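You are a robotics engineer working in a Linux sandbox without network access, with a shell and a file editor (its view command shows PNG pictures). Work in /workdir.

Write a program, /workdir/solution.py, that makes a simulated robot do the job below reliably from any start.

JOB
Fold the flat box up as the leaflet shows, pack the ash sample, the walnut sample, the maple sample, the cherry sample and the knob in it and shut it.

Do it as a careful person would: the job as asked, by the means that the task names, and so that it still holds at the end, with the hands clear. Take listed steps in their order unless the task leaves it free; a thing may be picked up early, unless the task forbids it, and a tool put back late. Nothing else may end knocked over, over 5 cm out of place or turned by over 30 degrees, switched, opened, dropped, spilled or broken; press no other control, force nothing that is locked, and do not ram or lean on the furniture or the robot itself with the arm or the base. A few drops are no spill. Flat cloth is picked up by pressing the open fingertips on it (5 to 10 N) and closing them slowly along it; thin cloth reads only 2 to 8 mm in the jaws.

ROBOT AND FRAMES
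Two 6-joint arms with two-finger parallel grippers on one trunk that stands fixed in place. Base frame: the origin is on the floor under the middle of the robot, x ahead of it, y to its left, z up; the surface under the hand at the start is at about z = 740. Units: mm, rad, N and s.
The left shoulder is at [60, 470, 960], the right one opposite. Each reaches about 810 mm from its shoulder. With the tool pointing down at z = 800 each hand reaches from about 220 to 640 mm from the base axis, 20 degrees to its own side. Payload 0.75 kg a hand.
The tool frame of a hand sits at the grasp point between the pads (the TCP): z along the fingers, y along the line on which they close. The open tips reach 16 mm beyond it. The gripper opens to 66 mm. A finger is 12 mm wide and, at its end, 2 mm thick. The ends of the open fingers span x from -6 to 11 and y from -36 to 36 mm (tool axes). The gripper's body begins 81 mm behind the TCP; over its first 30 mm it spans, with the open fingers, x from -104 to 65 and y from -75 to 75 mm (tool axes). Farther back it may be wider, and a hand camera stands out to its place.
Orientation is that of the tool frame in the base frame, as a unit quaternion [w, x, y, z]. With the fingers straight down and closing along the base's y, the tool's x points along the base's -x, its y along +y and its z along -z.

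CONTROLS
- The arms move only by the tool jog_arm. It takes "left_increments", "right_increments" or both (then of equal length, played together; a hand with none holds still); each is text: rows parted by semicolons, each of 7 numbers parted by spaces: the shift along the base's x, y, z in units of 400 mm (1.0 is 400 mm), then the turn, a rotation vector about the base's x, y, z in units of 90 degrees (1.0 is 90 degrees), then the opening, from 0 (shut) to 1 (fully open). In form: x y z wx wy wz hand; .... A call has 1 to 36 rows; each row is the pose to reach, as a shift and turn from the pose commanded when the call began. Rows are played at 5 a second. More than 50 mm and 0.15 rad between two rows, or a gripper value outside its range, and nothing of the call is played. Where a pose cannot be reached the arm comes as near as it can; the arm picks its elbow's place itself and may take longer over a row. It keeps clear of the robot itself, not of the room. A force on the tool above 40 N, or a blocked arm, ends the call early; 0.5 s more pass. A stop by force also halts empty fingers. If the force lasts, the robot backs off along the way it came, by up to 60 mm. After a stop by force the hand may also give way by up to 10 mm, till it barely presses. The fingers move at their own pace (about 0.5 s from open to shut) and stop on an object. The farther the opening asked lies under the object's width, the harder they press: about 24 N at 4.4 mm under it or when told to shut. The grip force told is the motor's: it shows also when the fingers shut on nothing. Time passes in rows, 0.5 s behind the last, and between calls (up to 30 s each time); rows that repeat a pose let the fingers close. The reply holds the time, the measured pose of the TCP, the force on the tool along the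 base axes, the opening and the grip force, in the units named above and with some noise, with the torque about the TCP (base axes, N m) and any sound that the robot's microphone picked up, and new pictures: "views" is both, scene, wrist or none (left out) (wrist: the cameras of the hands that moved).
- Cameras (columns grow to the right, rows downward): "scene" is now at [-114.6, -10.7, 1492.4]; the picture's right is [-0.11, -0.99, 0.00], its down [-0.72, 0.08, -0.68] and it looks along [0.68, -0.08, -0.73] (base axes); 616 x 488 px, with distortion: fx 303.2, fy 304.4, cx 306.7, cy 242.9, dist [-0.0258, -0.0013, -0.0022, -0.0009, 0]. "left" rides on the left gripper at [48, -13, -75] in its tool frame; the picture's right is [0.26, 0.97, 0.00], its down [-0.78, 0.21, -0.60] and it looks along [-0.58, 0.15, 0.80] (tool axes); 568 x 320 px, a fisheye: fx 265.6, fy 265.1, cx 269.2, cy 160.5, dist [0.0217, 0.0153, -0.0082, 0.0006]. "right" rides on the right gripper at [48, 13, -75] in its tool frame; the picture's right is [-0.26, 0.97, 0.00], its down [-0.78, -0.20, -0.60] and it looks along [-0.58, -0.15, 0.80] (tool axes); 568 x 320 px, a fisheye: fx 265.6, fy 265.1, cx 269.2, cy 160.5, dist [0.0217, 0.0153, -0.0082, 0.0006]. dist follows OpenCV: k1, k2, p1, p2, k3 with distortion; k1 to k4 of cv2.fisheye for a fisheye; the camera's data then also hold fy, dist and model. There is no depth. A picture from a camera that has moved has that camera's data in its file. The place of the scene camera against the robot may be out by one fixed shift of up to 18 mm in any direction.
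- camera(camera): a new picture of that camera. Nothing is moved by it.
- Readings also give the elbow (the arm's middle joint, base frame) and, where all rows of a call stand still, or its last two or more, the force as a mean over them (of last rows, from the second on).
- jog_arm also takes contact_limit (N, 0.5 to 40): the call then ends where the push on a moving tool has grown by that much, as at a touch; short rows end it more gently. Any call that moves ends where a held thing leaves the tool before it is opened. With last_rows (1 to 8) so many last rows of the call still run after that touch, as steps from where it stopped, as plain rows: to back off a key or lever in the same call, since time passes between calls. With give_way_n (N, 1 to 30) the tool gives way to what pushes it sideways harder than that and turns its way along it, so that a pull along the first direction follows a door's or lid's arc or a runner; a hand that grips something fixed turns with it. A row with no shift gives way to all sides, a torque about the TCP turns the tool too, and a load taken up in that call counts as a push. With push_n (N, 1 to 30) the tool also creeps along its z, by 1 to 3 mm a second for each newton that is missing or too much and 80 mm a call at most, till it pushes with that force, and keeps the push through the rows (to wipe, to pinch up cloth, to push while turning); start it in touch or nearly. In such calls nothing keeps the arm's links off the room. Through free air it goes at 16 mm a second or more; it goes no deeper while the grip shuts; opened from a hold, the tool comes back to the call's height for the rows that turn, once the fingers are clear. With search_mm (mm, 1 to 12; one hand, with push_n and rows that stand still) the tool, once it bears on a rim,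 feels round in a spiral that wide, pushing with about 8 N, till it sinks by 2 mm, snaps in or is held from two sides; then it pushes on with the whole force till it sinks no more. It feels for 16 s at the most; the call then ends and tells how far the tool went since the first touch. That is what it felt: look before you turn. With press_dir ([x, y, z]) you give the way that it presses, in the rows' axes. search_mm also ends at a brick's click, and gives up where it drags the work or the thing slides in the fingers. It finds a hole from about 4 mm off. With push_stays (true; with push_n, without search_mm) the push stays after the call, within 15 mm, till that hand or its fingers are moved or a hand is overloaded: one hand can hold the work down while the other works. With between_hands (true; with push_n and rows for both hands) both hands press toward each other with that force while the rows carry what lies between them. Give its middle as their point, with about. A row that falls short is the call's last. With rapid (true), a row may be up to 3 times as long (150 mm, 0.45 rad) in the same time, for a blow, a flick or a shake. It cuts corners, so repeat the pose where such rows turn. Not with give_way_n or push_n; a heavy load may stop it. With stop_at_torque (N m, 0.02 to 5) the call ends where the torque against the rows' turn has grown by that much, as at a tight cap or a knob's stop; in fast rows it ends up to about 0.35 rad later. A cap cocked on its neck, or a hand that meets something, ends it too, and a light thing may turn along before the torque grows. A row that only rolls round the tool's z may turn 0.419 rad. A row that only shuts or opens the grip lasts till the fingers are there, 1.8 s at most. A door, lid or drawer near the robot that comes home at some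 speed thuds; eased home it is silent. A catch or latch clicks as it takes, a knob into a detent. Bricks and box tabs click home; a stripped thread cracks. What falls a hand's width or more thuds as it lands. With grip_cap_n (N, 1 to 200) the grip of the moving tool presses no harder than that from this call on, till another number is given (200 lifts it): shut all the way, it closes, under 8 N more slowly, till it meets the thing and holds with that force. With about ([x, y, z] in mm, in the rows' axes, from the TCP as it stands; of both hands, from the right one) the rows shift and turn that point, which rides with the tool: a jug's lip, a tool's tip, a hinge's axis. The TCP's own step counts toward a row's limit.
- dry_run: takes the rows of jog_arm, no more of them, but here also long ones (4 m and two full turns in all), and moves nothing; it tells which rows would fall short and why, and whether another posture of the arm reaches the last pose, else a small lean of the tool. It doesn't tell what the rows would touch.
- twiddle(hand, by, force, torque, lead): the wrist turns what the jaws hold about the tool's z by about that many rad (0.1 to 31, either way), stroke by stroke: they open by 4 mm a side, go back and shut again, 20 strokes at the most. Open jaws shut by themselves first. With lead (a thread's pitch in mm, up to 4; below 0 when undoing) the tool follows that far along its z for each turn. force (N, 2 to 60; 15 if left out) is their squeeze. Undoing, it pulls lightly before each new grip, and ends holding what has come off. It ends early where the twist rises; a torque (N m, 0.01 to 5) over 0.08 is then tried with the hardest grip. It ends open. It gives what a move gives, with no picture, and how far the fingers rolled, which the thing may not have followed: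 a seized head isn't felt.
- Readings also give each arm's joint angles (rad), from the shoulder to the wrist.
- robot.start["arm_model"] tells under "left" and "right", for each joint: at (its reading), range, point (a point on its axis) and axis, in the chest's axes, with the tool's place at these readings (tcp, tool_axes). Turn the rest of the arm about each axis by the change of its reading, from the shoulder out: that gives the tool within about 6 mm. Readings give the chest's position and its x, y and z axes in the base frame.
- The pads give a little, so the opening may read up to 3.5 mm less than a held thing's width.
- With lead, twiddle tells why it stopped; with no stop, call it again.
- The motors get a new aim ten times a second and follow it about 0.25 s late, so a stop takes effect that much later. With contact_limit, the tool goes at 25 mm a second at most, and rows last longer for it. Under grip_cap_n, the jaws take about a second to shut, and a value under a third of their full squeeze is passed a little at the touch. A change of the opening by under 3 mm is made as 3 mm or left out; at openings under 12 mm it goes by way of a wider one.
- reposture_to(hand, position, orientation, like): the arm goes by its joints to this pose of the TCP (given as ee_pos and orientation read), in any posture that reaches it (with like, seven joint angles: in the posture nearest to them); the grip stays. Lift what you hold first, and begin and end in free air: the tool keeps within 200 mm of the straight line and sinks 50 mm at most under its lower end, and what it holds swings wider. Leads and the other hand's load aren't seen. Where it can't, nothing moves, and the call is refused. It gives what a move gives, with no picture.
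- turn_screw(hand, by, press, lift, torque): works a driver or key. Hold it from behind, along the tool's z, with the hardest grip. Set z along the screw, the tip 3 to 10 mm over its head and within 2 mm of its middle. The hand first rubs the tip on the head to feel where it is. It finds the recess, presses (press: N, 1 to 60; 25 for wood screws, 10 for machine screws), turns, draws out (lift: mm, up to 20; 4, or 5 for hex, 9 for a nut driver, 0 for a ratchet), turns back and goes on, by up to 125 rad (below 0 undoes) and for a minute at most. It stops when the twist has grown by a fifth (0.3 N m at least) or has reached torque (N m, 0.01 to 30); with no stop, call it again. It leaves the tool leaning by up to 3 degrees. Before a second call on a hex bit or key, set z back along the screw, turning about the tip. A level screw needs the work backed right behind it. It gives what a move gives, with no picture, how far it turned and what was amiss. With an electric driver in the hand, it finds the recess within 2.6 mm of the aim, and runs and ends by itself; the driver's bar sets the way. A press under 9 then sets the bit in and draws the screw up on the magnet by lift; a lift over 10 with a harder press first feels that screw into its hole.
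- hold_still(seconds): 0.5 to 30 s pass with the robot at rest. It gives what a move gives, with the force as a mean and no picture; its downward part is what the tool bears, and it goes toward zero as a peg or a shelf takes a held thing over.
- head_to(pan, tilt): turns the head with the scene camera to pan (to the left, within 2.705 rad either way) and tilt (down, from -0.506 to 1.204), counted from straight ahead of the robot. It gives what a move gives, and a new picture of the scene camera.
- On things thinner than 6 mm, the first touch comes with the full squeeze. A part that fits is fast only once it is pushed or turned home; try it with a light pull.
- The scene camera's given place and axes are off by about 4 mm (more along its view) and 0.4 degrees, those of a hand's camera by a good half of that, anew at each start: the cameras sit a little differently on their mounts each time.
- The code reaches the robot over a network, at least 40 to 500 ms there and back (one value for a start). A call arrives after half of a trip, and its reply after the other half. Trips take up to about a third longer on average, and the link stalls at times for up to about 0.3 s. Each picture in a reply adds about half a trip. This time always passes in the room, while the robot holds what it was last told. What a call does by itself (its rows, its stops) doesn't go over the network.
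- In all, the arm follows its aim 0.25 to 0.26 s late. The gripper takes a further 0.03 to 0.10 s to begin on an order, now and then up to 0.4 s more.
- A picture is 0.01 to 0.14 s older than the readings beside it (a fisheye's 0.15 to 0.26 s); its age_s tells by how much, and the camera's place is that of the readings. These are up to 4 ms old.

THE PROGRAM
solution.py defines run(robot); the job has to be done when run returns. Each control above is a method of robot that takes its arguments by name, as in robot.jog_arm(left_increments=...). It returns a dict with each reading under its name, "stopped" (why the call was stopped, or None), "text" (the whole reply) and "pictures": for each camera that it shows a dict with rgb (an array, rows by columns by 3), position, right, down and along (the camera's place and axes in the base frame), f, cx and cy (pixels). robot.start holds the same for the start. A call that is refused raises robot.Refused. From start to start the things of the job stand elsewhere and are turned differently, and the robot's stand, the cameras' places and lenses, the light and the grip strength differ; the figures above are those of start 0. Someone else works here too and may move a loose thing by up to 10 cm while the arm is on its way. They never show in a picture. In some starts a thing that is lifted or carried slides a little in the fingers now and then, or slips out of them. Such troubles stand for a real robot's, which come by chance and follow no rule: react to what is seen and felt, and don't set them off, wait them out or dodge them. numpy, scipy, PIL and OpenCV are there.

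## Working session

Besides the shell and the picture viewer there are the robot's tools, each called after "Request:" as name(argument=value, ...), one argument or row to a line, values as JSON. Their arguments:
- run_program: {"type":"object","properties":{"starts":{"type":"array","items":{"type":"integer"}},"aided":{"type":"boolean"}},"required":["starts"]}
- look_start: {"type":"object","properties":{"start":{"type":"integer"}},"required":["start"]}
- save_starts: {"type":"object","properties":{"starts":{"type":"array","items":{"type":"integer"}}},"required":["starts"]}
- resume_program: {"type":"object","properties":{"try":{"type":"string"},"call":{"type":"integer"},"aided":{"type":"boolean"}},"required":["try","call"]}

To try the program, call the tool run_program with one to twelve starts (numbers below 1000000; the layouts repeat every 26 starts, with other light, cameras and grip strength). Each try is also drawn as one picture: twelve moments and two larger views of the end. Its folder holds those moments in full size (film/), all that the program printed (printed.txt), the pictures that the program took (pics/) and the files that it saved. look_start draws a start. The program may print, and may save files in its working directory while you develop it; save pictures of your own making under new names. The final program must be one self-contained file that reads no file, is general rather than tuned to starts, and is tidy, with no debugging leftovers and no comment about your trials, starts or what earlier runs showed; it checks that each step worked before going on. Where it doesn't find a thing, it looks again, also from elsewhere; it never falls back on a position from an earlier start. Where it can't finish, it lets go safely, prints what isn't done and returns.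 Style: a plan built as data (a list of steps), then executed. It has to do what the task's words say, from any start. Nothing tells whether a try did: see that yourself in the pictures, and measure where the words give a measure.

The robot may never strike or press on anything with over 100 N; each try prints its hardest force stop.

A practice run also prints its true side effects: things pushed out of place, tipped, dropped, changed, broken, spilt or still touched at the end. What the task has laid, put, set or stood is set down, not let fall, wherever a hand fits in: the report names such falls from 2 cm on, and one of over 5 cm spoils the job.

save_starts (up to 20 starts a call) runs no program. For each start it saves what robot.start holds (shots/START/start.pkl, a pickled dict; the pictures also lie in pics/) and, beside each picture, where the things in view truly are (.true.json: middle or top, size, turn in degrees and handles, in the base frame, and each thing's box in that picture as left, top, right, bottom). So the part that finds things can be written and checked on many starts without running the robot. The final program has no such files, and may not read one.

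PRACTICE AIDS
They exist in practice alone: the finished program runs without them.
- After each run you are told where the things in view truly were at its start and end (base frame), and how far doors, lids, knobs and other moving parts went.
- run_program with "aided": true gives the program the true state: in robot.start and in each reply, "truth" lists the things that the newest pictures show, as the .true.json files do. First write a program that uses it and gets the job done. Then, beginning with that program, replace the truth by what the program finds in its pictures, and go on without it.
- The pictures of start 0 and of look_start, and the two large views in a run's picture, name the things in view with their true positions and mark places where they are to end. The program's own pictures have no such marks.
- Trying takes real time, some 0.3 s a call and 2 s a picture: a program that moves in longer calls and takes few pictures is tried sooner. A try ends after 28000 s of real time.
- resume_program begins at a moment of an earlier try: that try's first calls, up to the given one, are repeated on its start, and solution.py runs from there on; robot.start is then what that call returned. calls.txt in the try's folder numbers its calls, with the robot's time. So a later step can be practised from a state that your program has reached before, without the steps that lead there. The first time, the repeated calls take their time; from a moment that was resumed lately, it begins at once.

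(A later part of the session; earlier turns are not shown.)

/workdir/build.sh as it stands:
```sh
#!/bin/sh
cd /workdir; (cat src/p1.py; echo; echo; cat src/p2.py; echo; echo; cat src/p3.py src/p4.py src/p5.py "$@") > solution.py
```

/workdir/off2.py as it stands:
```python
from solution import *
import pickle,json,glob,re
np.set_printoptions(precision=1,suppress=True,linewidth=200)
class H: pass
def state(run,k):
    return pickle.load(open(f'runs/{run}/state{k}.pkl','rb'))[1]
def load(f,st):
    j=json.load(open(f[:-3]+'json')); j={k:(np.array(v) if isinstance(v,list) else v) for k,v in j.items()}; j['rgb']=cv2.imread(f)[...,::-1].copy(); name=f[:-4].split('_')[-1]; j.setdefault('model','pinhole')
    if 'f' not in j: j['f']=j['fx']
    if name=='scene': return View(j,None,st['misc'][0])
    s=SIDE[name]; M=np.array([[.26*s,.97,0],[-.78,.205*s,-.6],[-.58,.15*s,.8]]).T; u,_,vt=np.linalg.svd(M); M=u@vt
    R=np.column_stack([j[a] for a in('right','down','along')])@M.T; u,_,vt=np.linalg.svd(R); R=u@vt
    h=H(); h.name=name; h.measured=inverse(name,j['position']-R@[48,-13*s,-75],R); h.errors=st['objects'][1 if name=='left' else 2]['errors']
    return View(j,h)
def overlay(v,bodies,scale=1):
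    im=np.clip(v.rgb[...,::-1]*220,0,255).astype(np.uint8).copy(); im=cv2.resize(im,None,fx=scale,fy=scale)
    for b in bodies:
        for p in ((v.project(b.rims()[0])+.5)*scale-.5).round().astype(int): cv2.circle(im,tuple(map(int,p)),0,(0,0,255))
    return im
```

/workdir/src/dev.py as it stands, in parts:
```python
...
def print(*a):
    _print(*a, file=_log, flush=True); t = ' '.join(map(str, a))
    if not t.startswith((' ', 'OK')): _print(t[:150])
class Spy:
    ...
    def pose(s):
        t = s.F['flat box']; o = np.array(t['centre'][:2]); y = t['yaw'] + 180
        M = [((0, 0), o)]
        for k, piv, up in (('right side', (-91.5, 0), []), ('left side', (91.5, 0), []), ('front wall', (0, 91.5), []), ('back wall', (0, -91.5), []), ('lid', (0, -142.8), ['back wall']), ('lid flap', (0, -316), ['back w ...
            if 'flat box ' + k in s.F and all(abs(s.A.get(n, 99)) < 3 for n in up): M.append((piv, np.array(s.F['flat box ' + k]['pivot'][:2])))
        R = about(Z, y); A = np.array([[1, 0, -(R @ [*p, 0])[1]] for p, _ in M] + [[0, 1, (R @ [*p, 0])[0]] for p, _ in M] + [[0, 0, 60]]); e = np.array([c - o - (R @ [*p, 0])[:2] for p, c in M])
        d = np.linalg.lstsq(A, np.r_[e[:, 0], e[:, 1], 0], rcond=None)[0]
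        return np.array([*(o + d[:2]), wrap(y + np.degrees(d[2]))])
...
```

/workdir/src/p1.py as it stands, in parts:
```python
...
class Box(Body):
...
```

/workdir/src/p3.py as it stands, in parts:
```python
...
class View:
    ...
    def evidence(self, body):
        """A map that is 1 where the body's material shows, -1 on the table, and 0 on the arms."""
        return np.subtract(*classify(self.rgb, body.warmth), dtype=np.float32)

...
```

Request:
run_program(
  starts=[0,5,18,19,8,12],
  aided=true,
)

```text
start 0: the program ran to its end; ended at 605 s after 297 calls; force stops 0; side effects: none; picture: runs/045_start0/film.png
truly, at the start (base frame, mm): flat box middle [487.0, -220.0, 741.0], turned 165.0 degrees; ash sample middle [352.0, 46.0, 749.0], turned -116.0 degrees; flat box inside top [486.0, -221.0, 743.0], turned 165.0 degrees; walnut sample middle [488.0, 50.0, 749.0], turned -113.0 degrees; maple sample middle [623.0, 78.0, 749.0], turned -93.0 degrees; cherry sample middle [423.0, 172.0, 749.0], turned -74.0 degrees; knob middle [562.0, 181.0, 754.0], turned -76.0 degrees; flat box right side middle [374.0, -190.0, 741.0], turned to 0.0 degrees (shut 90.0, open 0.0); flat box right front ear middle [403.0, -77.0, 741.0], turned to -0.0 degrees (shut 90.0, open 0.0); flat box right back ear middle [344.0, -303.0, 741.0], turned to 0.0 degrees (shut 90.0, open 0.0); flat box front wall middle [517.0, -106.0, 741.0], turned to -0.0 degrees (shut 90.0, open 0.0); flat box back wall middle [457.0, -333.0, 741.0], turned to -0.0 degrees (shut 90.0, open 0.0); flat box wall top middle [524.0, -78.0, 741.0], turned to -0.0 degrees (shut 90.0, open 0.0); flat box right lid wing middle [325.0, -418.0, 741.0], turned to 0.0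 degrees (shut 90.0, open 0.0); flat box inner wall middle [531.0, -51.0, 741.0], turned to -0.0 degrees (shut 90.0, open 0.0); flat box lid middle [429.0, -442.0, 741.0], turned to 0.0 degrees (shut 90.0, open 0.0)
truly, at the end (base frame, mm): flat box middle [376.0, -71.0, 742.0], turned 176.0 degrees; ash sample middle [399.0, 309.0, 749.0], turned 180.0 degrees; flat box inside top [375.0, -73.0, 743.0], turned 176.0 degrees; walnut sample middle [538.0, 307.0, 749.0], turned -180.0 degrees; maple sample middle [606.0, 304.0, 749.0], turned -180.0 degrees; cherry sample middle [330.0, 308.0, 749.0], turned 180.0 degrees; knob middle [467.0, 305.0, 754.0], turned -135.0 degrees; flat box lid middle [358.0, -300.0, 741.0], turned to 0.0 degrees (shut 90.0, open 0.0); flat box lid flap middle [350.0, -407.0, 742.0], turned to 0.0 degrees (shut 90.0, open 0.0); flat box right lid wing middle [252.0, -295.0, 742.0], turned to 0.0 degrees (shut 90.0, open 0.0); flat box left lid wing middle [465.0, -311.0, 742.0], turned to 0.1 degrees (shut 90.0, open 0.0); flat box back wall middle [367.0, -188.0, 741.0], turned to -0.0 degrees (shut 90.0, open 0.0); flat box right back ear middle [305.0, -153.0, 768.0], turned to 92.6 degrees (shut 90.0, open 0.0); flat box left back ear middle [475.0, -190.0, 768.0], turned to -37.9 degrees (shut 90.0, open 0.0); flat box inner wall middle [389.0, 103.0, 742.0], turned to -0.0 degrees (shut 90.0, open 0.0); flat box right side middle [283.0, -64.0, 767.0], turned to 87.1 degrees (shut 90.0, open 0.0)
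truly, parts that move: flat box right side turns from 90 (shut) to 0 (open) degrees: 0 at the start, 0 to 155.3 on the way, 87.1 at the end; flat box right front ear turns from 90 (shut) to 0 (open) degrees: -0 at the start, -59.1 to -0 on the way, -28.4 at the end; flat box right back ear turns from 90 (shut) to 0 (open) degrees: 0 at the start, -59 to 171.4 on the way, 92.6 at the end; flat box front wall turns from 90 (shut) to 0 (open) degrees: -0 at the start, -0 to 0.3 on the way, 0 at the end; flat box back wall turns from 90 (shut) to 0 (open) degrees: -0 at the start, -0.5 to -0 on the way, -0 at the end; flat box wall top turns from 90 (shut) to 0 (open) degrees: -0 at the start, -0 to 0.1 on the way, 0.1 at the end; flat box right lid wing turns from 90 (shut) to 0 (open) degrees: 0 at the start, 0 to 0.1 on the way, 0 at the end; flat box inner wall turns from 90 (shut) to 0 (open) degrees: -0 at the start, -0 to -0 on the way, -0 at the end
fold the far side: the box is not to be seen
fold the far side: the box is not to be seen
FAILED 4 fold the far side call 297 t 605.0 cpu 5 fbe=-38 fs=92 ffe=-38

start 5: the program ran to its end; ended at 835 s after 441 calls; force stops 0; side effects: none; picture: runs/045_start5/film.png
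truly, at the start (base frame, mm): flat box middle [391.0, -219.0, 741.0], turned 151.0 degrees; ash sample middle [309.0, 2.0, 749.0], turned -69.0 degrees; flat box inside top [391.0, -221.0, 743.0], turned 151.0 degrees; walnut sample middle [409.0, 50.0, 749.0], turned -97.0 degrees; maple sample middle [551.0, -8.0, 749.0], turned -126.0 degrees; cherry sample middle [414.0, 144.0, 749.0], turned -70.0 degrees; knob middle [558.0, 159.0, 754.0], turned -91.0 degrees; flat box right front ear middle [347.0, -59.0, 741.0], turned to -0.0 degrees (shut 90.0, open 0.0); flat box right side middle [289.0, -162.0, 741.0], turned to 0.0 degrees (shut 90.0, open 0.0); flat box inner wall middle [477.0, -67.0, 741.0], turned to -0.0 degrees (shut 90.0, open 0.0); flat box right back ear middle [232.0, -263.0, 741.0], turned to 0.0 degrees (shut 90.0, open 0.0); flat box wall top middle [463.0, -92.0, 741.0], turned to -0.0 degrees (shut 90.0, open 0.0); flat box front wall middle [449.0, -117.0, 741.0], turned to -0.0 degrees (shut 90.0, open 0.0); flat box back wall middle [334.0, -321.0, 741.0], turned to -0.0 degrees (shut 90.0, open 0.0); flat box right lid wing middle [184.0, -369.0, 741.0], turned to 0.0 degrees (shut 90.0, open 0.0); flat box left side middle [494.0, -277.0, 741.0], turned to 0.0 degrees (shut 90.0, open 0.0)
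truly, at the end (base frame, mm): flat box middle [407.0, 30.0, 742.0], turned -179.0 degrees; ash sample middle [398.0, 305.0, 749.0], turned 180.0 degrees; flat box inside top [407.0, 29.0, 743.0], turned -179.0 degrees; walnut sample middle [466.0, 306.0, 749.0], turned 179.0 degrees; maple sample middle [602.0, 303.0, 749.0], turned 180.0 degrees; cherry sample middle [330.0, 308.0, 749.0], turned 180.0 degrees; knob middle [535.0, 299.0, 754.0], turned -150.0 degrees; flat box lid flap middle [411.0, -306.0, 742.0], turned to 0.0 degrees (shut 90.0, open 0.0); flat box right lid wing middle [303.0, -204.0, 742.0], turned to 0.1 degrees (shut 90.0, open 0.0); flat box inner wall middle [405.0, 204.0, 750.0], turned to -1.2 degrees (shut 90.0, open 0.0); flat box lid middle [410.0, -199.0, 741.0], turned to 0.0 degrees (shut 90.0, open 0.0); flat box wall top middle [405.0, 176.0, 743.0], turned to 15.6 degrees (shut 90.0, open 0.0); flat box right front ear middle [338.0, 115.0, 773.0], turned to 94.6 degrees (shut 90.0, open 0.0); flat box front wall middle [406.0, 148.0, 742.0], turned to 0.1 degrees (shut 90.0, open 0.0); flat box left lid wing middle [517.0, -201.0, 742.0], turned to 0.1 degrees (shut 90.0, open 0.0); flat box left front ear middle [471.0, 118.0, 770.0], turned to 92.9 degrees (shut 90.0, open 0.0)
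truly, parts that move: flat box right front ear turns from 90 (shut) to 0 (open) degrees: -0 at the start, -63 to 169.7 on the way, 94.6 at the end; flat box right side turns from 90 (shut) to 0 (open) degrees: 0 at the start, 0 to 156.4 on the way, 78 at the end; flat box inner wall turns from 90 (shut) to 0 (open) degrees: -0 at the start, -1.2 to 14.6 on the way, -1.2 at the end; flat box right back ear turns from 90 (shut) to 0 (open) degrees: 0 at the start, -62.9 to 169.5 on the way, 90.4 at the end; flat box wall top turns from 90 (shut) to 0 (open) degrees: -0 at the start, -0 to 16.6 on the way, 15.6 at the end; flat box front wall turns from 90 (shut) to 0 (open) degrees: -0 at the start, -0 to 4.1 on the way, 0.1 at the end; flat box back wall turns from 90 (shut) to 0 (open) degrees: -0 at the start, -0.5 to -0 on the way, -0 at the end; flat box right lid wing turns from 90 (shut) to 0 (open) degrees: 0 at the start, 0 to 0.1 on the way, 0.1 at the end
fold the near front ear: the near front ear stands at 0 degrees
raise the front wall: the front wall stands at 3 degrees
raise the front wall: the front wall stands at -2 degrees
FAILED 8 raise the front wall call 441 t 834.8 cpu 5 wt=16

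start 18: the program ran to its end; ended at 543 s after 289 calls; force stops 0; side effects: none; picture: runs/045_start18/film.png
truly, at the start (base frame, mm): flat box middle [454.0, -186.0, 741.0], turned 146.0 degrees; ash sample middle [361.0, 77.0, 749.0], turned -79.0 degrees; flat box inside top [453.0, -188.0, 743.0], turned 146.0 degrees; walnut sample middle [504.0, 67.0, 749.0], turned -102.0 degrees; maple sample middle [622.0, 73.0, 749.0], turned -79.0 degrees; cherry sample middle [453.0, 178.0, 749.0], turned -112.0 degrees; knob middle [599.0, 180.0, 754.0], turned -113.0 degrees; flat box right side middle [357.0, -120.0, 741.0], turned to 0.0 degrees (shut 90.0, open 0.0); flat box right back ear middle [291.0, -217.0, 741.0], turned to 0.0 degrees (shut 90.0, open 0.0); flat box back wall middle [388.0, -283.0, 741.0], turned to -0.0 degrees (shut 90.0, open 0.0); flat box right front ear middle [423.0, -23.0, 741.0], turned to -0.0 degrees (shut 90.0, open 0.0); flat box front wall middle [519.0, -89.0, 741.0], turned to -0.0 degrees (shut 90.0, open 0.0); flat box left side middle [550.0, -252.0, 741.0], turned to 0.0 degrees (shut 90.0, open 0.0); flat box wall top middle [536.0, -65.0, 741.0], turned to -0.0 degrees (shut 90.0, open 0.0); flat box right lid wing middle [234.0, -318.0, 741.0], turned to 0.0 degrees (shut 90.0, open 0.0); flat box left back ear middle [485.0, -349.0, 741.0], turned to 0.0 degrees (shut 90.0, open 0.0)
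truly, at the end (base frame, mm): flat box middle [373.0, -68.0, 742.0], turned 176.0 degrees; ash sample middle [399.0, 307.0, 749.0], turned -180.0 degrees; flat box inside top [373.0, -70.0, 743.0], turned 176.0 degrees; walnut sample middle [467.0, 307.0, 749.0], turned -180.0 degrees; maple sample middle [604.0, 306.0, 749.0], turned 180.0 degrees; cherry sample middle [328.0, 308.0, 749.0], turned -180.0 degrees; knob middle [537.0, 303.0, 754.0], turned -175.0 degrees; flat box lid middle [357.0, -297.0, 741.0], turned to 0.0 degrees (shut 90.0, open 0.0); flat box lid flap middle [350.0, -404.0, 742.0], turned to 0.0 degrees (shut 90.0, open 0.0); flat box right lid wing middle [250.0, -293.0, 742.0], turned to 0.1 degrees (shut 90.0, open 0.0); flat box left lid wing middle [464.0, -308.0, 742.0], turned to 0.1 degrees (shut 90.0, open 0.0); flat box back wall middle [365.0, -185.0, 741.0], turned to -0.0 degrees (shut 90.0, open 0.0); flat box right back ear middle [303.0, -152.0, 768.0], turned to 90.5 degrees (shut 90.0, open 0.0); flat box left back ear middle [482.0, -193.0, 742.0], turned to 0.2 degrees (shut 90.0, open 0.0); flat box inner wall middle [385.0, 106.0, 742.0], turned to -0.0 degrees (shut 90.0, open 0.0); flat box right side middle [281.0, -62.0, 767.0], turned to 88.3 degrees (shut 90.0, open 0.0)
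truly, parts that move: flat box right side turns from 90 (shut) to 0 (open) degrees: 0 at the start, 0 to 156.4 on the way, 88.3 at the end; flat box right back ear turns from 90 (shut) to 0 (open) degrees: 0 at the start, -62.4 to 168.7 on the way, 90.5 at the end; flat box back wall turns from 90 (shut) to 0 (open) degrees: -0 at the start, -0.3 to -0 on the way, -0 at the end; flat box right front ear turns from 90 (shut) to 0 (open) degrees: -0 at the start, -62.5 to -0 on the way, -30.7 at the end; flat box front wall turns from 90 (shut) to 0 (open) degrees: -0 at the start, -0 to 0.2 on the way, 0.1 at the end; flat box left side turns from 90 (shut) to 0 (open) degrees: 0 at the start, 0 to 0 on the way, 0 at the end; flat box wall top turns from 90 (shut) to 0 (open) degrees: -0 at the start, -0 to 0.2 on the way, 0.2 at the end; flat box right lid wing turns from 90 (shut) to 0 (open) degrees: 0 at the start, 0 to 0.1 on the way, 0.1 at the end
fold the far side: the box is not to be seen
fold the far side: the box is not to be seen
FAILED 4 fold the far side call 289 t 543.2 cpu 2

start 19: the program ran to its end; ended at 840 s after 380 calls; force stops 1, the hardest at 44 N; side effects: none; picture: runs/045_start19/film.png
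truly, at the start (base frame, mm): flat box middle [498.0, -255.0, 741.0], turned -156.0 degrees; ash sample middle [307.0, -45.0, 749.0], turned -91.0 degrees; flat box inside top [498.0, -256.0, 743.0], turned -156.0 degrees; walnut sample middle [453.0, 15.0, 749.0], turned -62.0 degrees; maple sample middle [571.0, 35.0, 749.0], turned -51.0 degrees; cherry sample middle [319.0, 51.0, 749.0], turned -97.0 degrees; knob middle [576.0, 156.0, 754.0], turned -91.0 degrees; flat box right front ear middle [343.0, -195.0, 741.0], turned to -0.0 degrees (shut 90.0, open 0.0); flat box front wall middle [450.0, -147.0, 741.0], turned to -0.0 degrees (shut 90.0, open 0.0); flat box right side middle [391.0, -302.0, 741.0], turned to 0.0 degrees (shut 90.0, open 0.0); flat box wall top middle [438.0, -121.0, 741.0], turned to -0.0 degrees (shut 90.0, open 0.0); flat box inner wall middle [427.0, -95.0, 741.0], turned to -0.0 degrees (shut 90.0, open 0.0); flat box left front ear middle [557.0, -100.0, 741.0], turned to -0.0 degrees (shut 90.0, open 0.0); flat box right back ear middle [439.0, -409.0, 741.0], turned to 0.0 degrees (shut 90.0, open 0.0); flat box left side middle [605.0, -207.0, 741.0], turned to 0.0 degrees (shut 90.0, open 0.0); flat box back wall middle [546.0, -362.0, 741.0], turned to -0.0 degrees (shut 90.0, open 0.0)
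truly, at the end (base frame, mm): flat box middle [410.0, 41.0, 742.0], turned -179.0 degrees; ash sample middle [403.0, 305.0, 749.0], turned 180.0 degrees; flat box inside top [410.0, 39.0, 743.0], turned -179.0 degrees; walnut sample middle [472.0, 306.0, 749.0], turned -180.0 degrees; maple sample middle [609.0, 300.0, 749.0], turned 179.0 degrees; cherry sample middle [332.0, 306.0, 749.0], turned 180.0 degrees; knob middle [542.0, 295.0, 754.0], turned -153.0 degrees; flat box lid flap middle [417.0, -296.0, 742.0], turned to 0.0 degrees (shut 90.0, open 0.0); flat box right lid wing middle [308.0, -194.0, 742.0], turned to 0.1 degrees (shut 90.0, open 0.0); flat box wall top middle [408.0, 168.0, 781.0], turned to 56.0 degrees (shut 90.0, open 0.0); flat box inner wall middle [408.0, 145.0, 796.0], turned to 50.9 degrees (shut 90.0, open 0.0); flat box lid middle [415.0, -188.0, 741.0], turned to -0.0 degrees (shut 90.0, open 0.0); flat box front wall middle [408.0, 151.0, 760.0], turned to 44.5 degrees (shut 90.0, open 0.0); flat box left front ear middle [471.0, 130.0, 767.0], turned to 90.9 degrees (shut 90.0, open 0.0); flat box left lid wing middle [522.0, -189.0, 742.0], turned to 0.1 degrees (shut 90.0, open 0.0); flat box back wall middle [413.0, -76.0, 742.0], turned to -0.0 degrees (shut 90.0, open 0.0)
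truly, parts that move: flat box right front ear turns from 90 (shut) to 0 (open) degrees: -0 at the start, -70.6 to 168.1 on the way, 89.7 at the end; flat box front wall turns from 90 (shut) to 0 (open) degrees: -0 at the start, -0 to 90.7 on the way, 44.5 at the end; flat box right side turns from 90 (shut) to 0 (open) degrees: 0 at the start, 0 to 158.7 on the way, 89.9 at the end; flat box wall top turns from 90 (shut) to 0 (open) degrees: -0 at the start, -0 to 98.3 on the way, 56 at the end; flat box inner wall turns from 90 (shut) to 0 (open) degrees: -0 at the start, -0 to 92.9 on the way, 50.9 at the end; flat box left front ear turns from 90 (shut) to 0 (open) degrees: -0 at the start, -69.4 to 171.8 on the way, 90.9 at the end; flat box right back ear turns from 90 (shut) to 0 (open) degrees: 0 at the start, -70.6 to 170.8 on the way, 91.4 at the end; flat box left side turns from 90 (shut) to 0 (open) degrees: 0 at the start, 0 to 158.9 on the way, 89.8 at the end
roll the inner wall over the ears: the left hand did not get where it was sent
roll the inner wall over the ears: stopped in row 7 (left hand): the force on the tool passed its limit at 44 N (the readings are from after the stop)
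FAILED 9 roll the inner wall over the ears call 380 t 839.7 cpu 1 nfe=90 fw=44 ns=90 wt=56 iw=51 fs=90

start 8: the program ran to its end; ended at 628 s after 341 calls; force stops 0; side effects: none; picture: runs/045_start8/film.png
truly, at the start (base frame, mm): flat box middle [376.0, -233.0, 741.0], turned -166.0 degrees; ash sample middle [301.0, 11.0, 749.0], turned -78.0 degrees; flat box inside top [376.0, -235.0, 743.0], turned -166.0 degrees; walnut sample middle [440.0, 32.0, 749.0], turned -87.0 degrees; maple sample middle [582.0, 37.0, 749.0], turned -114.0 degrees; cherry sample middle [416.0, 185.0, 749.0], turned -131.0 degrees; knob middle [579.0, 131.0, 754.0], turned -78.0 degrees; flat box front wall middle [348.0, -119.0, 741.0], turned to -0.0 degrees (shut 90.0, open 0.0); flat box wall top middle [341.0, -91.0, 741.0], turned to -0.0 degrees (shut 90.0, open 0.0); flat box left side middle [490.0, -206.0, 741.0], turned to 0.0 degrees (shut 90.0, open 0.0); flat box inner wall middle [335.0, -64.0, 741.0], turned to -0.0 degrees (shut 90.0, open 0.0); flat box right side middle [262.0, -261.0, 741.0], turned to 0.0 degrees (shut 90.0, open 0.0); flat box left front ear middle [462.0, -92.0, 741.0], turned to -0.0 degrees (shut 90.0, open 0.0); flat box right front ear middle [234.0, -147.0, 741.0], turned to -0.0 degrees (shut 90.0, open 0.0); flat box back wall middle [403.0, -347.0, 741.0], turned to -0.0 degrees (shut 90.0, open 0.0); flat box left back ear middle [517.0, -319.0, 741.0], turned to 0.0 degrees (shut 90.0, open 0.0)
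truly, at the end (base frame, mm): flat box middle [411.0, 35.0, 742.0], turned -180.0 degrees; ash sample middle [399.0, 305.0, 749.0], turned 179.0 degrees; flat box inside top [411.0, 33.0, 743.0], turned -180.0 degrees; walnut sample middle [469.0, 308.0, 749.0], turned 179.0 degrees; maple sample middle [607.0, 308.0, 749.0], turned 180.0 degrees; cherry sample middle [333.0, 302.0, 749.0], turned -180.0 degrees; knob middle [537.0, 301.0, 754.0], turned -136.0 degrees; flat box lid flap middle [411.0, -302.0, 742.0], turned to 0.1 degrees (shut 90.0, open 0.0); flat box inner wall middle [410.0, 210.0, 742.0], turned to -0.0 degrees (shut 90.0, open 0.0); flat box right lid wing middle [304.0, -198.0, 742.0], turned to 0.1 degrees (shut 90.0, open 0.0); flat box lid middle [411.0, -194.0, 741.0], turned to -0.0 degrees (shut 90.0, open 0.0); flat box wall top middle [410.0, 181.0, 742.0], turned to 0.1 degrees (shut 90.0, open 0.0); flat box right front ear middle [345.0, 121.0, 770.0], turned to 94.5 degrees (shut 90.0, open 0.0); flat box front wall middle [410.0, 152.0, 742.0], turned to 0.1 degrees (shut 90.0, open 0.0); flat box left front ear middle [475.0, 123.0, 769.0], turned to 91.0 degrees (shut 90.0, open 0.0); flat box left lid wing middle [518.0, -197.0, 742.0], turned to 0.1 degrees (shut 90.0, open 0.0)
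truly, parts that move: flat box front wall turns from 90 (shut) to 0 (open) degrees: -0 at the start, -0 to 0.1 on the way, 0.1 at the end; flat box wall top turns from 90 (shut) to 0 (open) degrees: -0 at the start, -0 to 0.1 on the way, 0.1 at the end; flat box left side turns from 90 (shut) to 0 (open) degrees: 0 at the start, 0 to 152.2 on the way, 85.2 at the end; flat box inner wall turns from 90 (shut) to 0 (open) degrees: -0 at the start, -0 to -0 on the way, -0 at the end; flat box right side turns from 90 (shut) to 0 (open) degrees: 0 at the start, 0 to 154.8 on the way, 83.4 at the end; flat box left front ear turns from 90 (shut) to 0 (open) degrees: -0 at the start, -46.7 to 169.6 on the way, 91 at the end; flat box right front ear turns from 90 (shut) to 0 (open) degrees: -0 at the start, -57.6 to 171.4 on the way, 94.5 at the end; flat box back wall turns from 90 (shut) to 0 (open) degrees: -0 at the start, -0.1 to -0 on the way, 0 at the end
fold the near front ear: the near front ear stands at 0 degrees
fold the near front ear: the near front ear stands at 0 degrees
FAILED 7 fold the near front ear call 341 t 627.6 cpu 2 ns=83 nfe=94

start 12: the program ran to its end; ended at 258 s after 129 calls; force stops 0; side effects: none; picture: runs/045_start12/film.png
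truly, at the start (base frame, mm): flat box middle [429.0, -241.0, 741.0], turned -172.0 degrees; ash sample middle [332.0, 71.0, 749.0], turned -96.0 degrees; flat box inside top [430.0, -243.0, 743.0], turned -172.0 degrees; walnut sample middle [492.0, 65.0, 749.0], turned -83.0 degrees; maple sample middle [575.0, -30.0, 749.0], turned -90.0 degrees; cherry sample middle [443.0, 161.0, 749.0], turned -76.0 degrees; knob middle [601.0, 134.0, 754.0], turned -80.0 degrees; flat box right front ear middle [297.0, -142.0, 741.0], turned to -0.0 degrees (shut 90.0, open 0.0); flat box front wall middle [413.0, -125.0, 741.0], turned to -0.0 degrees (shut 90.0, open 0.0); flat box wall top middle [409.0, -97.0, 741.0], turned to -0.0 degrees (shut 90.0, open 0.0); flat box right side middle [313.0, -258.0, 741.0], turned to 0.0 degrees (shut 90.0, open 0.0); flat box inner wall middle [405.0, -69.0, 741.0], turned to -0.0 degrees (shut 90.0, open 0.0); flat box left front ear middle [529.0, -109.0, 741.0], turned to -0.0 degrees (shut 90.0, open 0.0); flat box right back ear middle [330.0, -373.0, 741.0], turned to 0.0 degrees (shut 90.0, open 0.0); flat box left side middle [545.0, -225.0, 741.0], turned to 0.0 degrees (shut 90.0, open 0.0); flat box back wall middle [446.0, -357.0, 741.0], turned to -0.0 degrees (shut 90.0, open 0.0)
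truly, at the end (base frame, mm): flat box middle [429.0, -241.0, 741.0], turned -172.0 degrees; ash sample middle [324.0, 309.0, 749.0], turned -180.0 degrees; flat box inside top [430.0, -243.0, 743.0], turned -172.0 degrees; walnut sample middle [465.0, 306.0, 749.0], turned -180.0 degrees; maple sample middle [575.0, -30.0, 749.0], turned -90.0 degrees; cherry sample middle [395.0, 309.0, 749.0], turned -179.0 degrees; knob middle [532.0, 305.0, 754.0], turned -139.0 degrees; flat box right back ear middle [330.0, -373.0, 741.0], turned to 0.0 degrees (shut 90.0, open 0.0); flat box right side middle [313.0, -258.0, 741.0], turned to 0.0 degrees (shut 90.0, open 0.0); flat box back wall middle [446.0, -357.0, 741.0], turned to -0.0 degrees (shut 90.0, open 0.0); flat box right lid wing middle [356.0, -487.0, 741.0], turned to 0.0 degrees (shut 90.0, open 0.0); flat box lid middle [462.0, -468.0, 741.0], turned to 0.0 degrees (shut 90.0, open 0.0); flat box right front ear middle [297.0, -142.0, 741.0], turned to -0.0 degrees (shut 90.0, open 0.0); flat box front wall middle [413.0, -125.0, 741.0], turned to -0.0 degrees (shut 90.0, open 0.0); flat box left back ear middle [562.0, -340.0, 741.0], turned to 0.0 degrees (shut 90.0, open 0.0); flat box left side middle [545.0, -225.0, 741.0], turned to 0.0 degrees (shut 90.0, open 0.0)
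truly, parts that move: flat box right front ear turns from 90 (shut) to 0 (open) degrees: -0 at the start, -0 to -0 on the way, -0 at the end; flat box front wall turns from 90 (shut) to 0 (open) degrees: -0 at the start, -0 to -0 on the way, -0 at the end; flat box wall top turns from 90 (shut) to 0 (open) degrees: -0 at the start, -0 to -0 on the way, -0 at the end; flat box right side turns from 90 (shut) to 0 (open) degrees: 0 at the start, 0 to 0 on the way, 0 at the end; flat box inner wall turns from 90 (shut) to 0 (open) degrees: -0 at the start, -0 to -0 on the way, -0 at the end; flat box left front ear turns from 90 (shut) to 0 (open) degrees: -0 at the start, -0 to -0 on the way, -0 at the end; flat box right back ear turns from 90 (shut) to 0 (open) degrees: 0 at the start, 0 to 0 on the way, 0 at the end; flat box left side turns from 90 (shut) to 0 (open) degrees: 0 at the start, 0 to 0 on the way, 0 at the end
clear a place to fold: the maple sample is out of reach
clear a place to fold: the maple sample is out of reach
FAILED 1 clear a place to fold call 129 t 257.7 cpu 9
```

```bash
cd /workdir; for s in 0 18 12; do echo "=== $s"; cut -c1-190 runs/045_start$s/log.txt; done
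```

```text
=== 0
   gauge [-1.5  0.1 -0.2] fit 2357 147
OK 0 calibrate the arms call 47 t 106.9 cpu 9 
   put74 ash sample w47.0 err[ 2.5 -4.1  0.   0.   0. ]
OK 1 clear a place to fold call 129 t 272.4 cpu 10 
   lift180 squeeze 7 rest 13 hinge [-91.2   5.    2.2] ns=11
   bent194 157 torque 282 F[ 3.6  0.  -8.9] ns=155 nfe=-59 nbe=-59
   look198 lr [443.  -53.7  -2.1] err[-0.7 -0.2  0.2] fit[266  95  80]/[1 5 5] ns 87/87 nfe -29/-28 nbe -28/-28
OK 2 fold the near side call 198 t 394.6 cpu 3 ns=87 nfe=-28 nbe=-28
   look209 r [442.4 -53.1  -2.1] err[-1.6  0.3  0.2] fit[272  55]/[1 2] ns 88/82 nbe 95/93
OK 3 fold the near back ear call 209 t 422.0 cpu 1 ns=82 nbe=93
   look212  [442.6 -52.9  -2.1] err[-1.4  0.   0.1] fit[286]/[2] ns 88/82
   lift238 squeeze 7 rest 13 hinge [90.7  5.   2. ] ns=87 fs=11
   bent254 163 torque 324 F[ -6.5   0.  -16.1] fbe=-76 fs=160 ffe=-76
   look258 lr [377.1 -73.9  -4.6] err[-1.  -0.4  0. ] fit[172   0  36]/[37 51 11] fs 92/92 ffe -38/-38 fbe -38/-38
fold the far side: the box is not to be seen
   bent285 158 torque 243 F[-3.3  0.  -8.1] fbe=-69 fs=158 ffe=-69
   look289 lr [375.4 -72.5  -4.5] err[-1.3 -0.2  0.2] fit[158   0  38]/[42 52  7] fs 92/92 ffe -37/-38 fbe -38/-38
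fold the far side: the box is not to be seen
FAILED 4 fold the far side call 297 t 605.0 cpu 5 fbe=-38 fs=92 ffe=-38
=== 18
   gauge [ 0.7 -1.1  0. ] fit 2337 176
OK 0 calibrate the arms call 51 t 105.1 cpu 9 
OK 1 clear a place to fold call 137 t 265.3 cpu 10 
   lift213 squeeze 7 rest 17 hinge [-90.6   5.    1.4] ns=16
   bent228 159 torque 360 F[  6.    0.  -14.9] ns=156 nbe=-62 nfe=-62
   look232 lr [437.7 -55.3  -0.6] err[-0.1  0.5 -0. ] fit[263  94  90]/[0 5 7] ns 88/88 nfe -31/-31 nbe -30/-31
OK 2 fold the near side call 232 t 417.3 cpu 4 ns=88 nbe=-31 nfe=-31
   look243 r [437.1 -54.   -0.5] err[-1.   0.4 -0.2] fit[278  60]/[1 5] nbe 95/91
OK 3 fold the near back ear call 243 t 442.4 cpu 1 ns=83 nbe=91
   look246  [437.2 -53.1  -0.4] err[-1.   1.2 -0.2] fit[312]/[3] ns 88/83
   look254  [375.8 -71.9  -4.1] err[-1.   0.7 -0.1] fit[184]/[53] ns 83/88
   lift263 squeeze 7 rest 0 hinge [91.5  5.   1.5] ns=88
fold the far side: the box is not to be seen
   lift281 squeeze 7 rest 0 hinge [91.5  5.   1.5] 
fold the far side: the box is not to be seen
FAILED 4 fold the far side call 289 t 543.2 cpu 2 
=== 12
   gauge [ 2.1 -2.1 -0.4] fit 2415 228
OK 0 calibrate the arms call 53 t 111.1 cpu 9 
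   put66 ash sample w46.8 err[ 3.9 -1.9  0.   0.   0. ]
   sight71 cherry sample [448.7 161.1  13.5] before[2.9 3.1 1.  0.  0. ] after[ 3.6  2.1 -0.5  0.   0. ] fit[67]/[0]
   sight85 walnut sample [497.9  64.4   6.3] before[1.9 0.1 8.  0.  0. ] after[ 3.8  1.5 -0.7  0.   0. ] fit[64]/[0]
   put108 knob w32.0 err[3.9 2.1 0.  3.  0. ]
clear a place to fold: the maple sample is out of reach
clear a place to fold: the maple sample is out of reach
FAILED 1 clear a place to fold call 129 t 257.7 cpu 9 
```

```bash
cd /workdir && for s in 5 19 8; do echo "=== $s"; cut -c1-190 runs/045_start$s/log.txt; done
```

```text
=== 5
   gauge [3.3 2.7 0. ] fit 2321 247
OK 0 calibrate the arms call 55 t 110.9 cpu 10 
   put68 cherry sample w46.8 err[-3.3 -5.7  0.   0.   0. ]
   put96 walnut sample w46.8 err[-1.3 -3.7  1.   0.   0. ]
OK 1 clear a place to fold call 143 t 276.4 cpu 13 
   lift215 squeeze 7 rest 11 hinge [-92.    5.    1.7] ns=9
   bent229 159 torque 283 F[ 3.6  0.  -8.9] nfe=-63 ns=156 nbe=-63
   look233 lr [438.8 -55.4  -1.3] err[-0.7  0.1 -0.1] fit[245  96  86]/[2 4 6] ns 87/86 nfe -29/-30 nbe -29/-30
OK 2 fold the near side call 233 t 417.5 cpu 4 nfe=-30 ns=86 nbe=-30
   look244 r [439.6 -55.1  -1.4] err[ 0.1  0.2 -0.2] fit[276  70]/[ 2 13] nbe 95/91
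OK 3 fold the near back ear call 244 t 442.4 cpu 1 ns=85 nbe=91
   lift273 squeeze 7 rest 11 hinge [91.5  5.   1.6] ns=87 fs=10
   bent288 158 torque 329 F[ -5.8   0.  -14.4] fs=155 fbe=-56 ffe=-56
   look292 lr [378.8 -73.1  -4.4] err[-0.   0.2  0. ] fit[219   0  27]/[ 2 56  6] fs 87/87 ffe -32/-33 fbe -33/-33
OK 4 fold the far side call 292 t 525.8 cpu 2 fs=87 fbe=-33 ffe=-33
   look303 r [379.3 -74.2  -4.5] err[ 0.1 -0.9 -0.1] fit[213  84]/[3 7] fbe 92/91
OK 5 fold the far back ear call 303 t 552.3 cpu 1 fbe=91
   look331 l [412.   39.2  -0.4] err[-0.8 -0.1 -0.2] fit[226  53]/[5 8] ffe 93/93
OK 6 fold the far front ear call 331 t 612.0 cpu 1 ffe=93
   look342 l [411.5  39.3  -0.3] err[-1.5  0.2  0.1] fit[202  80]/[4 1] nfe 0/91
fold the near front ear: the near front ear stands at 0 degrees
   look351  [412.1  37.7  -0.1] err[-0.1  0.2  0. ] fit[274]/[4] nfe 0/91
   look354 r [412.4  36.2  -0.1] err[-0.1 -1.2 -0. ] fit[234  62]/[5 1] nfe 0/91
   look360 l [410.8  36.9  -0.1] err[-1.6 -0.5  0. ] fit[176  63]/[ 6 10] nfe 0/91
   look368 l [410.9  37.4  -0.1] err[-1.5  0.2  0. ] fit[178  74]/[5 1] nfe 95/95
OK 7 fold the near front ear call 368 t 688.7 cpu 2 nfe=95 ns=78 fs=85
   lift381 squeeze 7 rest 14 hinge [  0.  144.8   1. ] 
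   look393 l [411.5  37.3   0. ] err[-1.   0.4  0.1] fit[196  39]/[6 4] fw 3/0 wt -12/2 iw 8/1
raise the front wall: the front wall stands at 3 degrees
   look402  [411.   36.1   0.3] err[-0.5  0.3 -0. ] fit[239]/[6] wt -12/2 iw 9/1
   look405 r [411.4  34.7   0.3] err[-0.2 -0.8 -0. ] fit[200  63]/[5 2] wt -11/2 iw 9/1
   look411 l [411.   36.    0.2] err[-0.6  0.7 -0.1] fit[189  41]/[5 3] wt -11/2 iw 10/1
   lift421 squeeze 7 rest 14 hinge [  0.  144.1   1. ] wt=2
   look433 l [411.   35.1   0.3] err[-0.8 -0.   0. ] fit[222  53]/[4 5] fw -2/0 wt 13/16 iw 6/-1
raise the front wall: the front wall stands at -2 degrees
FAILED 8 raise the front wall call 441 t 834.8 cpu 5 wt=16
=== 19
   gauge [-2.8  3.6 -0. ] fit 2286 177
OK 0 calibrate the arms call 43 t 102.4 cpu 8 
   put56 cherry sample w46.8 err[ 0.8 -4.6  0.   0.   0. ]
   put70 ash sample w46.8 err[-0.2 -3.6  0.   0.   0. ]
   put84 walnut sample w46.9 err[-1.2 -4.6  0.   0.   0. ]
   put98 knob w32.1 err[-1.2  6.4  0.   3.   0. ]
OK 1 clear a place to fold call 129 t 289.1 cpu 9 
   lift184 squeeze 7 rest 10 hinge [-91.2   5.    1.9] ns=9
   bent198 160 torque 244 F[ 3.3  0.  -8.2] nfe=-71 ns=159 nbe=-71
   look202 lr [438.  -54.7   3.5] err[-1.3  1.1  0.3] fit[267  94  77]/[ 2  5 10] ns 90/89 nfe -35/-35 nbe -34/-35
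OK 2 fold the near side call 202 t 428.4 cpu 3 nfe=-35 ns=89 nbe=-35
   look213 r [439.7 -53.4   3.7] err[-0.1  1.4  0.2] fit[281  68]/[1 9] nbe 95/92
OK 3 fold the near back ear call 213 t 456.8 cpu 1 ns=86 nbe=92
   lift242 squeeze 7 rest 11 hinge [91.7  5.   1.8] ns=89 fs=9
   bent257 161 torque 318 F[ -5.7   0.  -14.1] ffe=-69 fs=159 fbe=-69
   look261 lr [374.6 -72.9  -5.1] err[-0.9  0.5  0.1] fit[277   0  24]/[ 2 69 10] fs 90/89 ffe -34/-35 fbe -34/-35
OK 4 fold the far side call 261 t 554.0 cpu 2 ffe=-35 fs=89 fbe=-35
   look272 r [374.7 -73.6  -5.5] err[-0.6 -0.2  0.1] fit[267  80]/[1 8] fbe 95/92
OK 5 fold the far back ear call 272 t 583.6 cpu 1 fbe=92
   look300 l [412.1  40.   -0.8] err[-1.1  1.   0. ] fit[258  53]/[1 8] ffe 93/92
OK 6 fold the far front ear call 300 t 651.1 cpu 1 ffe=92 fs=86
   look311 l [413.3  39.3  -1. ] err[-0.7  0.7  0.1] fit[221  92]/[3 3] nfe 95/92
OK 7 fold the near front ear call 311 t 677.9 cpu 1 nfe=92 ns=86
   lift324 squeeze 7 rest 17 hinge [  0.  144.    1.6] wt=8 iw=2
   look336 l [414.1  38.9  -1. ] err[-0.3  0.7  0.1] fit[238  48]/[2 1] fw 45/47 wt 28/29
OK 8 raise the front wall call 336 t 730.3 cpu 2 fw=47 wt=29 iw=5
roll the inner wall over the ears: the left hand did not get where it was sent
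   look359  [406.4  45.4   1.2] err[-0.6  0.   0. ] fit[283]/[13] wt 35/46 iw 13/48 nfe 95/89
   look362 r [406.9  45.4   1.1] err[0.1 0.2 0.2] fit[291  59]/[15  4] wt 36/46 iw 15/48 nfe 95/89
   look368 l [406.2  45.8   1.1] err[-0.4  1.  -0.1] fit[281   2]/[15  0] wt 37/46 iw 15/48 nfe 95/89
   STOP 372 stopped in row 7 (left hand): the force on the tool passed its limit at 44 N (the readings are from after the stop); the commanded pose is now the mea
roll the inner wall over the ears: stopped in row 7 (left hand): the force on the tool passed its limit at 44 N (the readings are from after the stop); the commanded pose is now the measured
FAILED 9 roll the inner wall over the ears call 380 t 839.7 cpu 1 nfe=90 fw=44 ns=90 wt=56 iw=51 fs=90
=== 8
   gauge [-2.6  2.9  0.1] fit 2072 156
OK 0 calibrate the arms call 57 t 114.5 cpu 10 
   put84 ash sample w47.0 err[ 3.6 -2.9  1.   0.   0. ]
   put98 walnut sample w47.0 err[ 1.6 -5.9  1.   0.   0. ]
   put112 knob w32.1 err[3.6 1.1 0.  3.  0. ]
   put126 maple sample w47.0 err[ 0.6 -5.9  0.   0.   0. ]
OK 1 clear a place to fold call 129 t 243.2 cpu 9 
   lift180 squeeze 7 rest 12 hinge [-91.6   5.    0.9] ns=11
   bent194 157 torque 307 F[ 3.8  0.  -9.3] ns=155 nfe=-58 nbe=-58
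   look198 lr [439.2 -52.9   1.5] err[ 0.5  0.7 -0.2] fit[247  94  92]/[ 0  5 13] ns 85/85 nfe -28/-26 nbe -26/-26
OK 2 fold the near side call 198 t 347.8 cpu 3 ns=85 nfe=-26 nbe=-26
   look209 r [438.5 -53.    1.5] err[-0.2  0.6 -0.2] fit[279  68]/[0 7] nbe 95/90
OK 3 fold the near back ear call 209 t 371.2 cpu 1 ns=80 nbe=90
   lift238 squeeze 7 rest 12 hinge [92.  5.  1.] fs=10 ns=85
   bent253 157 torque 305 F[ -5.6   0.  -13.9] fs=152 ffe=-47 fbe=-47
   look257 lr [377.9 -70.8  -5.1] err[ 0.8  0.1 -0.2] fit[230   0  27]/[ 0 72 10] fs 87/86 ffe -31/-30 fbe -29/-30
OK 4 fold the far side call 257 t 450.8 cpu 2 fs=86 ffe=-30 fbe=-30
   look268 r [377.4 -70.9  -5.2] err[ 0.2  0.2 -0.3] fit[225  85]/[1 8] fbe 93/92
OK 5 fold the far back ear call 268 t 475.9 cpu 1 fbe=92
   look296 l [412.8  41.5  -0.2] err[ 1.3 -0.8 -0. ] fit[227  58]/[2 0] ffe 90/91
OK 6 fold the far front ear call 296 t 533.4 cpu 1 ffe=91
   look307 l [412.2  42.9  -0. ] err[0.7 0.5 0.1] fit[201  95]/[2 2] nfe 0/89
fold the near front ear: the near front ear stands at 0 degrees
   look316  [410.1  42.3  -0.1] err[-0.3  0.7 -0.1] fit[274]/[1] nfe 0/89
   look319 r [410.7  41.6  -0.2] err[ 0.4  0.2 -0. ] fit[234  55]/[0 1] nfe 0/89
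   look325 l [411.8  41.4  -0.2] err[ 1.7  0.2 -0.3] fit[169  83]/[2 9] nfe 0/89
   look333 l [411.   41.8  -0.1] err[ 0.7  0.8 -0.1] fit[201  98]/[2 0] nfe 0/94
fold the near front ear: the near front ear stands at 0 degrees
FAILED 7 fold the near front ear call 341 t 627.6 cpu 2 ns=83 nfe=94
```

```bash
cd /workdir && ls runs/045_start0/pics/*.png | tail -12; grep -n "camera" runs/045_start0/calls.txt | tail -12 | cut -c1-100; head -c 600 runs/045_start0/calls.txt
```

```text
runs/045_start0/pics/259_right.png
runs/045_start0/pics/288_scene.png
runs/045_start0/pics/289_left.png
runs/045_start0/pics/290_right.png
runs/045_start0/pics/299_scene.png
runs/045_start0/pics/301_scene.png
runs/045_start0/pics/302_left.png
runs/045_start0/pics/307_scene.png
runs/045_start0/pics/308_right.png
runs/045_start0/pics/319_scene.png
runs/045_start0/pics/320_left.png
runs/045_start0/pics/321_right.png
229:229 464.5 s camera
256:256 515.3 s camera
257:257 515.7 s camera
258:258 516.2 s camera
267:267 542.0 s camera
269:269 546.7 s camera
270:270 547.2 s camera
275:275 557.0 s camera
276:276 557.4 s camera
287:287 578.5 s camera
288:288 579.0 s camera
289:289 579.4 s camera
1 1.6 s reposture_to
2 3.0 s reposture_to
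3 4.4 s head_to
4 4.8 s camera
5 7.6 s jog_arm
6 13.9 s jog_arm
7 14.2 s camera
8 19.7 s jog_arm
9 20.0 s camera
10 23.6 s jog_arm
11 23.9 s camera
12 27.8 s jog_arm
13 28.1 s camera
14 31.4 s jog_arm
15 31.6 s camera
16 35.8 s jog_arm
17 36.0 s camera
18 39.5 s jog_arm
19 39.8 s camera
20 44.1 s jog_arm
21 44.4 s camera
22 49.7 s jog_arm
23 50.0 s camera
24 55.5 s jog_arm
25 57.7 s jog_arm
26 63.1 s jog_arm
27 63.4 s camera
28 67.7 s jog_arm
29 68.0 s camera
30 71.2 s jog_arm
31 71.5 s camera
32 74.2 s jog_arm
33 74.5 s camera
34 78.4 s jog_arm
35 78.
```

```bash
cd /workdir && ./build.sh && cat > /tmp/v1.py <<'E'
import sys; sys.path.insert(0,'/workdir')
from off2 import *
run='045_start0'; st=state(run,3); box=Box(); box.__dict__.update({k:v for k,v in st['objects'][0].items()}); box.pose[:]=375.4,-72.5,-4.5
box.angles.update({'far side':92,'far front ear':-38,'far back ear':-38,'near side':87})
ims=[]
for f in ('288_scene','289_left','290_right'):
    v=load(f'runs/{run}/pics/{f}.png',st); im=overlay(v,[box]); 
    ev=v.evidence(box); e=np.zeros_like(im); e[ev>0]=(0,140,255); e[ev<0]=(255,255,255)
    if 'scene' in f: im,e=[cv2.resize(a[170:410,95:521],(568,320)) for a in (im,e)]
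    ims.append(np.hstack([im,e]))
cv2.imwrite('/tmp/a.png',np.vstack(ims))
E
python3 /tmp/v1.py
```

```text
(no output)
```

View /tmp/a.png

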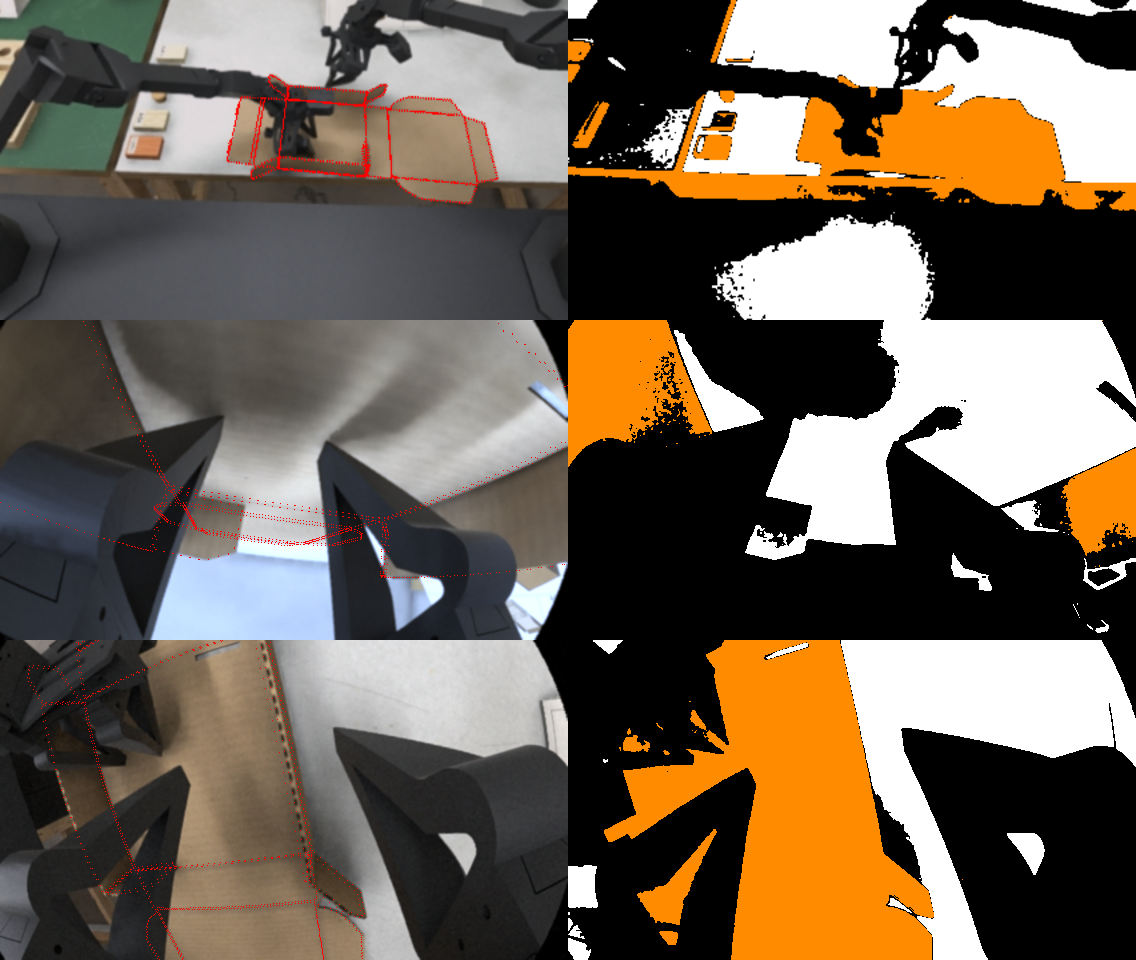

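```bash
cd /workdir && cat > /tmp/v2.py <<'E'
import sys; sys.path.insert(0,'/workdir')
from off2 import *
for run in ('045_start0','045_start8'):
  st=state(run,3)
  for cam in ('scene','left','right'):
    out=[]
    for f in sorted(glob.glob(f'runs/{run}/pics/*_{cam}.png'))[3::2]:
        try: v=load(f,st)
        except Exception as e: continue
        raw=cv2.GaussianBlur(v.lens['rgb'].astype(np.float32),(0,0),0.7); g=np.median((raw/np.maximum(v.rgb,1e-6))[raw.min(2)>20],axis=0); out.append(f'{g[2]:.0f}:{g[0]/g[2]:.2f}')
    print(run,cam,' '.join(out))
E
python3 /tmp/v2.py; ls runs/045_start8/pics/*.png | sed -n '/29[5-9]\|30[0-9]/p' | tr '\n' ' '
```

```text
045_start0 scene 249:0.99 249:0.99 249:0.99 249:0.99 248:0.99 249:0.99 248:0.99 248:0.99 249:0.99 250:0.99 250:0.99 247:0.99 247:0.99 250:0.99 251:0.99 250:0.99 251:0.99 250:0.99
045_start0 left 208:1.02 199:1.02 201:1.02 199:1.03 209:1.02 225:1.02 221:1.02 210:1.03 201:1.03 192:1.04
045_start0 right 255:0.94 254:0.94 222:0.93 241:0.93 245:0.94 254:0.93 250:0.94 235:0.93 220:0.93
045_start8 scene 206:0.97 206:0.97 207:0.97 207:0.97 207:0.97 207:0.97 207:0.97 207:0.97 204:0.98 203:0.98 199:0.97 198:0.98 203:0.98 205:0.98 205:0.98 205:0.98 204:0.98 195:0.98 188:0.98 191:0.98 198:0.98 191:0.98
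045_start8 left 202:1.03 180:1.03 217:1.03 224:1.03 233:1.02 222:1.03 225:1.03 195:1.04 121:1.55 197:1.03 181:1.03 209:1.03
045_start8 right 193:1.10 169:1.11 176:1.10 191:1.10 193:1.10 186:1.10 196:1.10 159:1.10 172:1.11 195:1.10 188:1.10 182:1.10 193:1.10
runs/045_start8/pics/298_scene.png runs/045_start8/pics/299_right.png runs/045_start8/pics/302_scene.png runs/045_start8/pics/304_scene.png runs/045_start8/pics/305_right.png 
```

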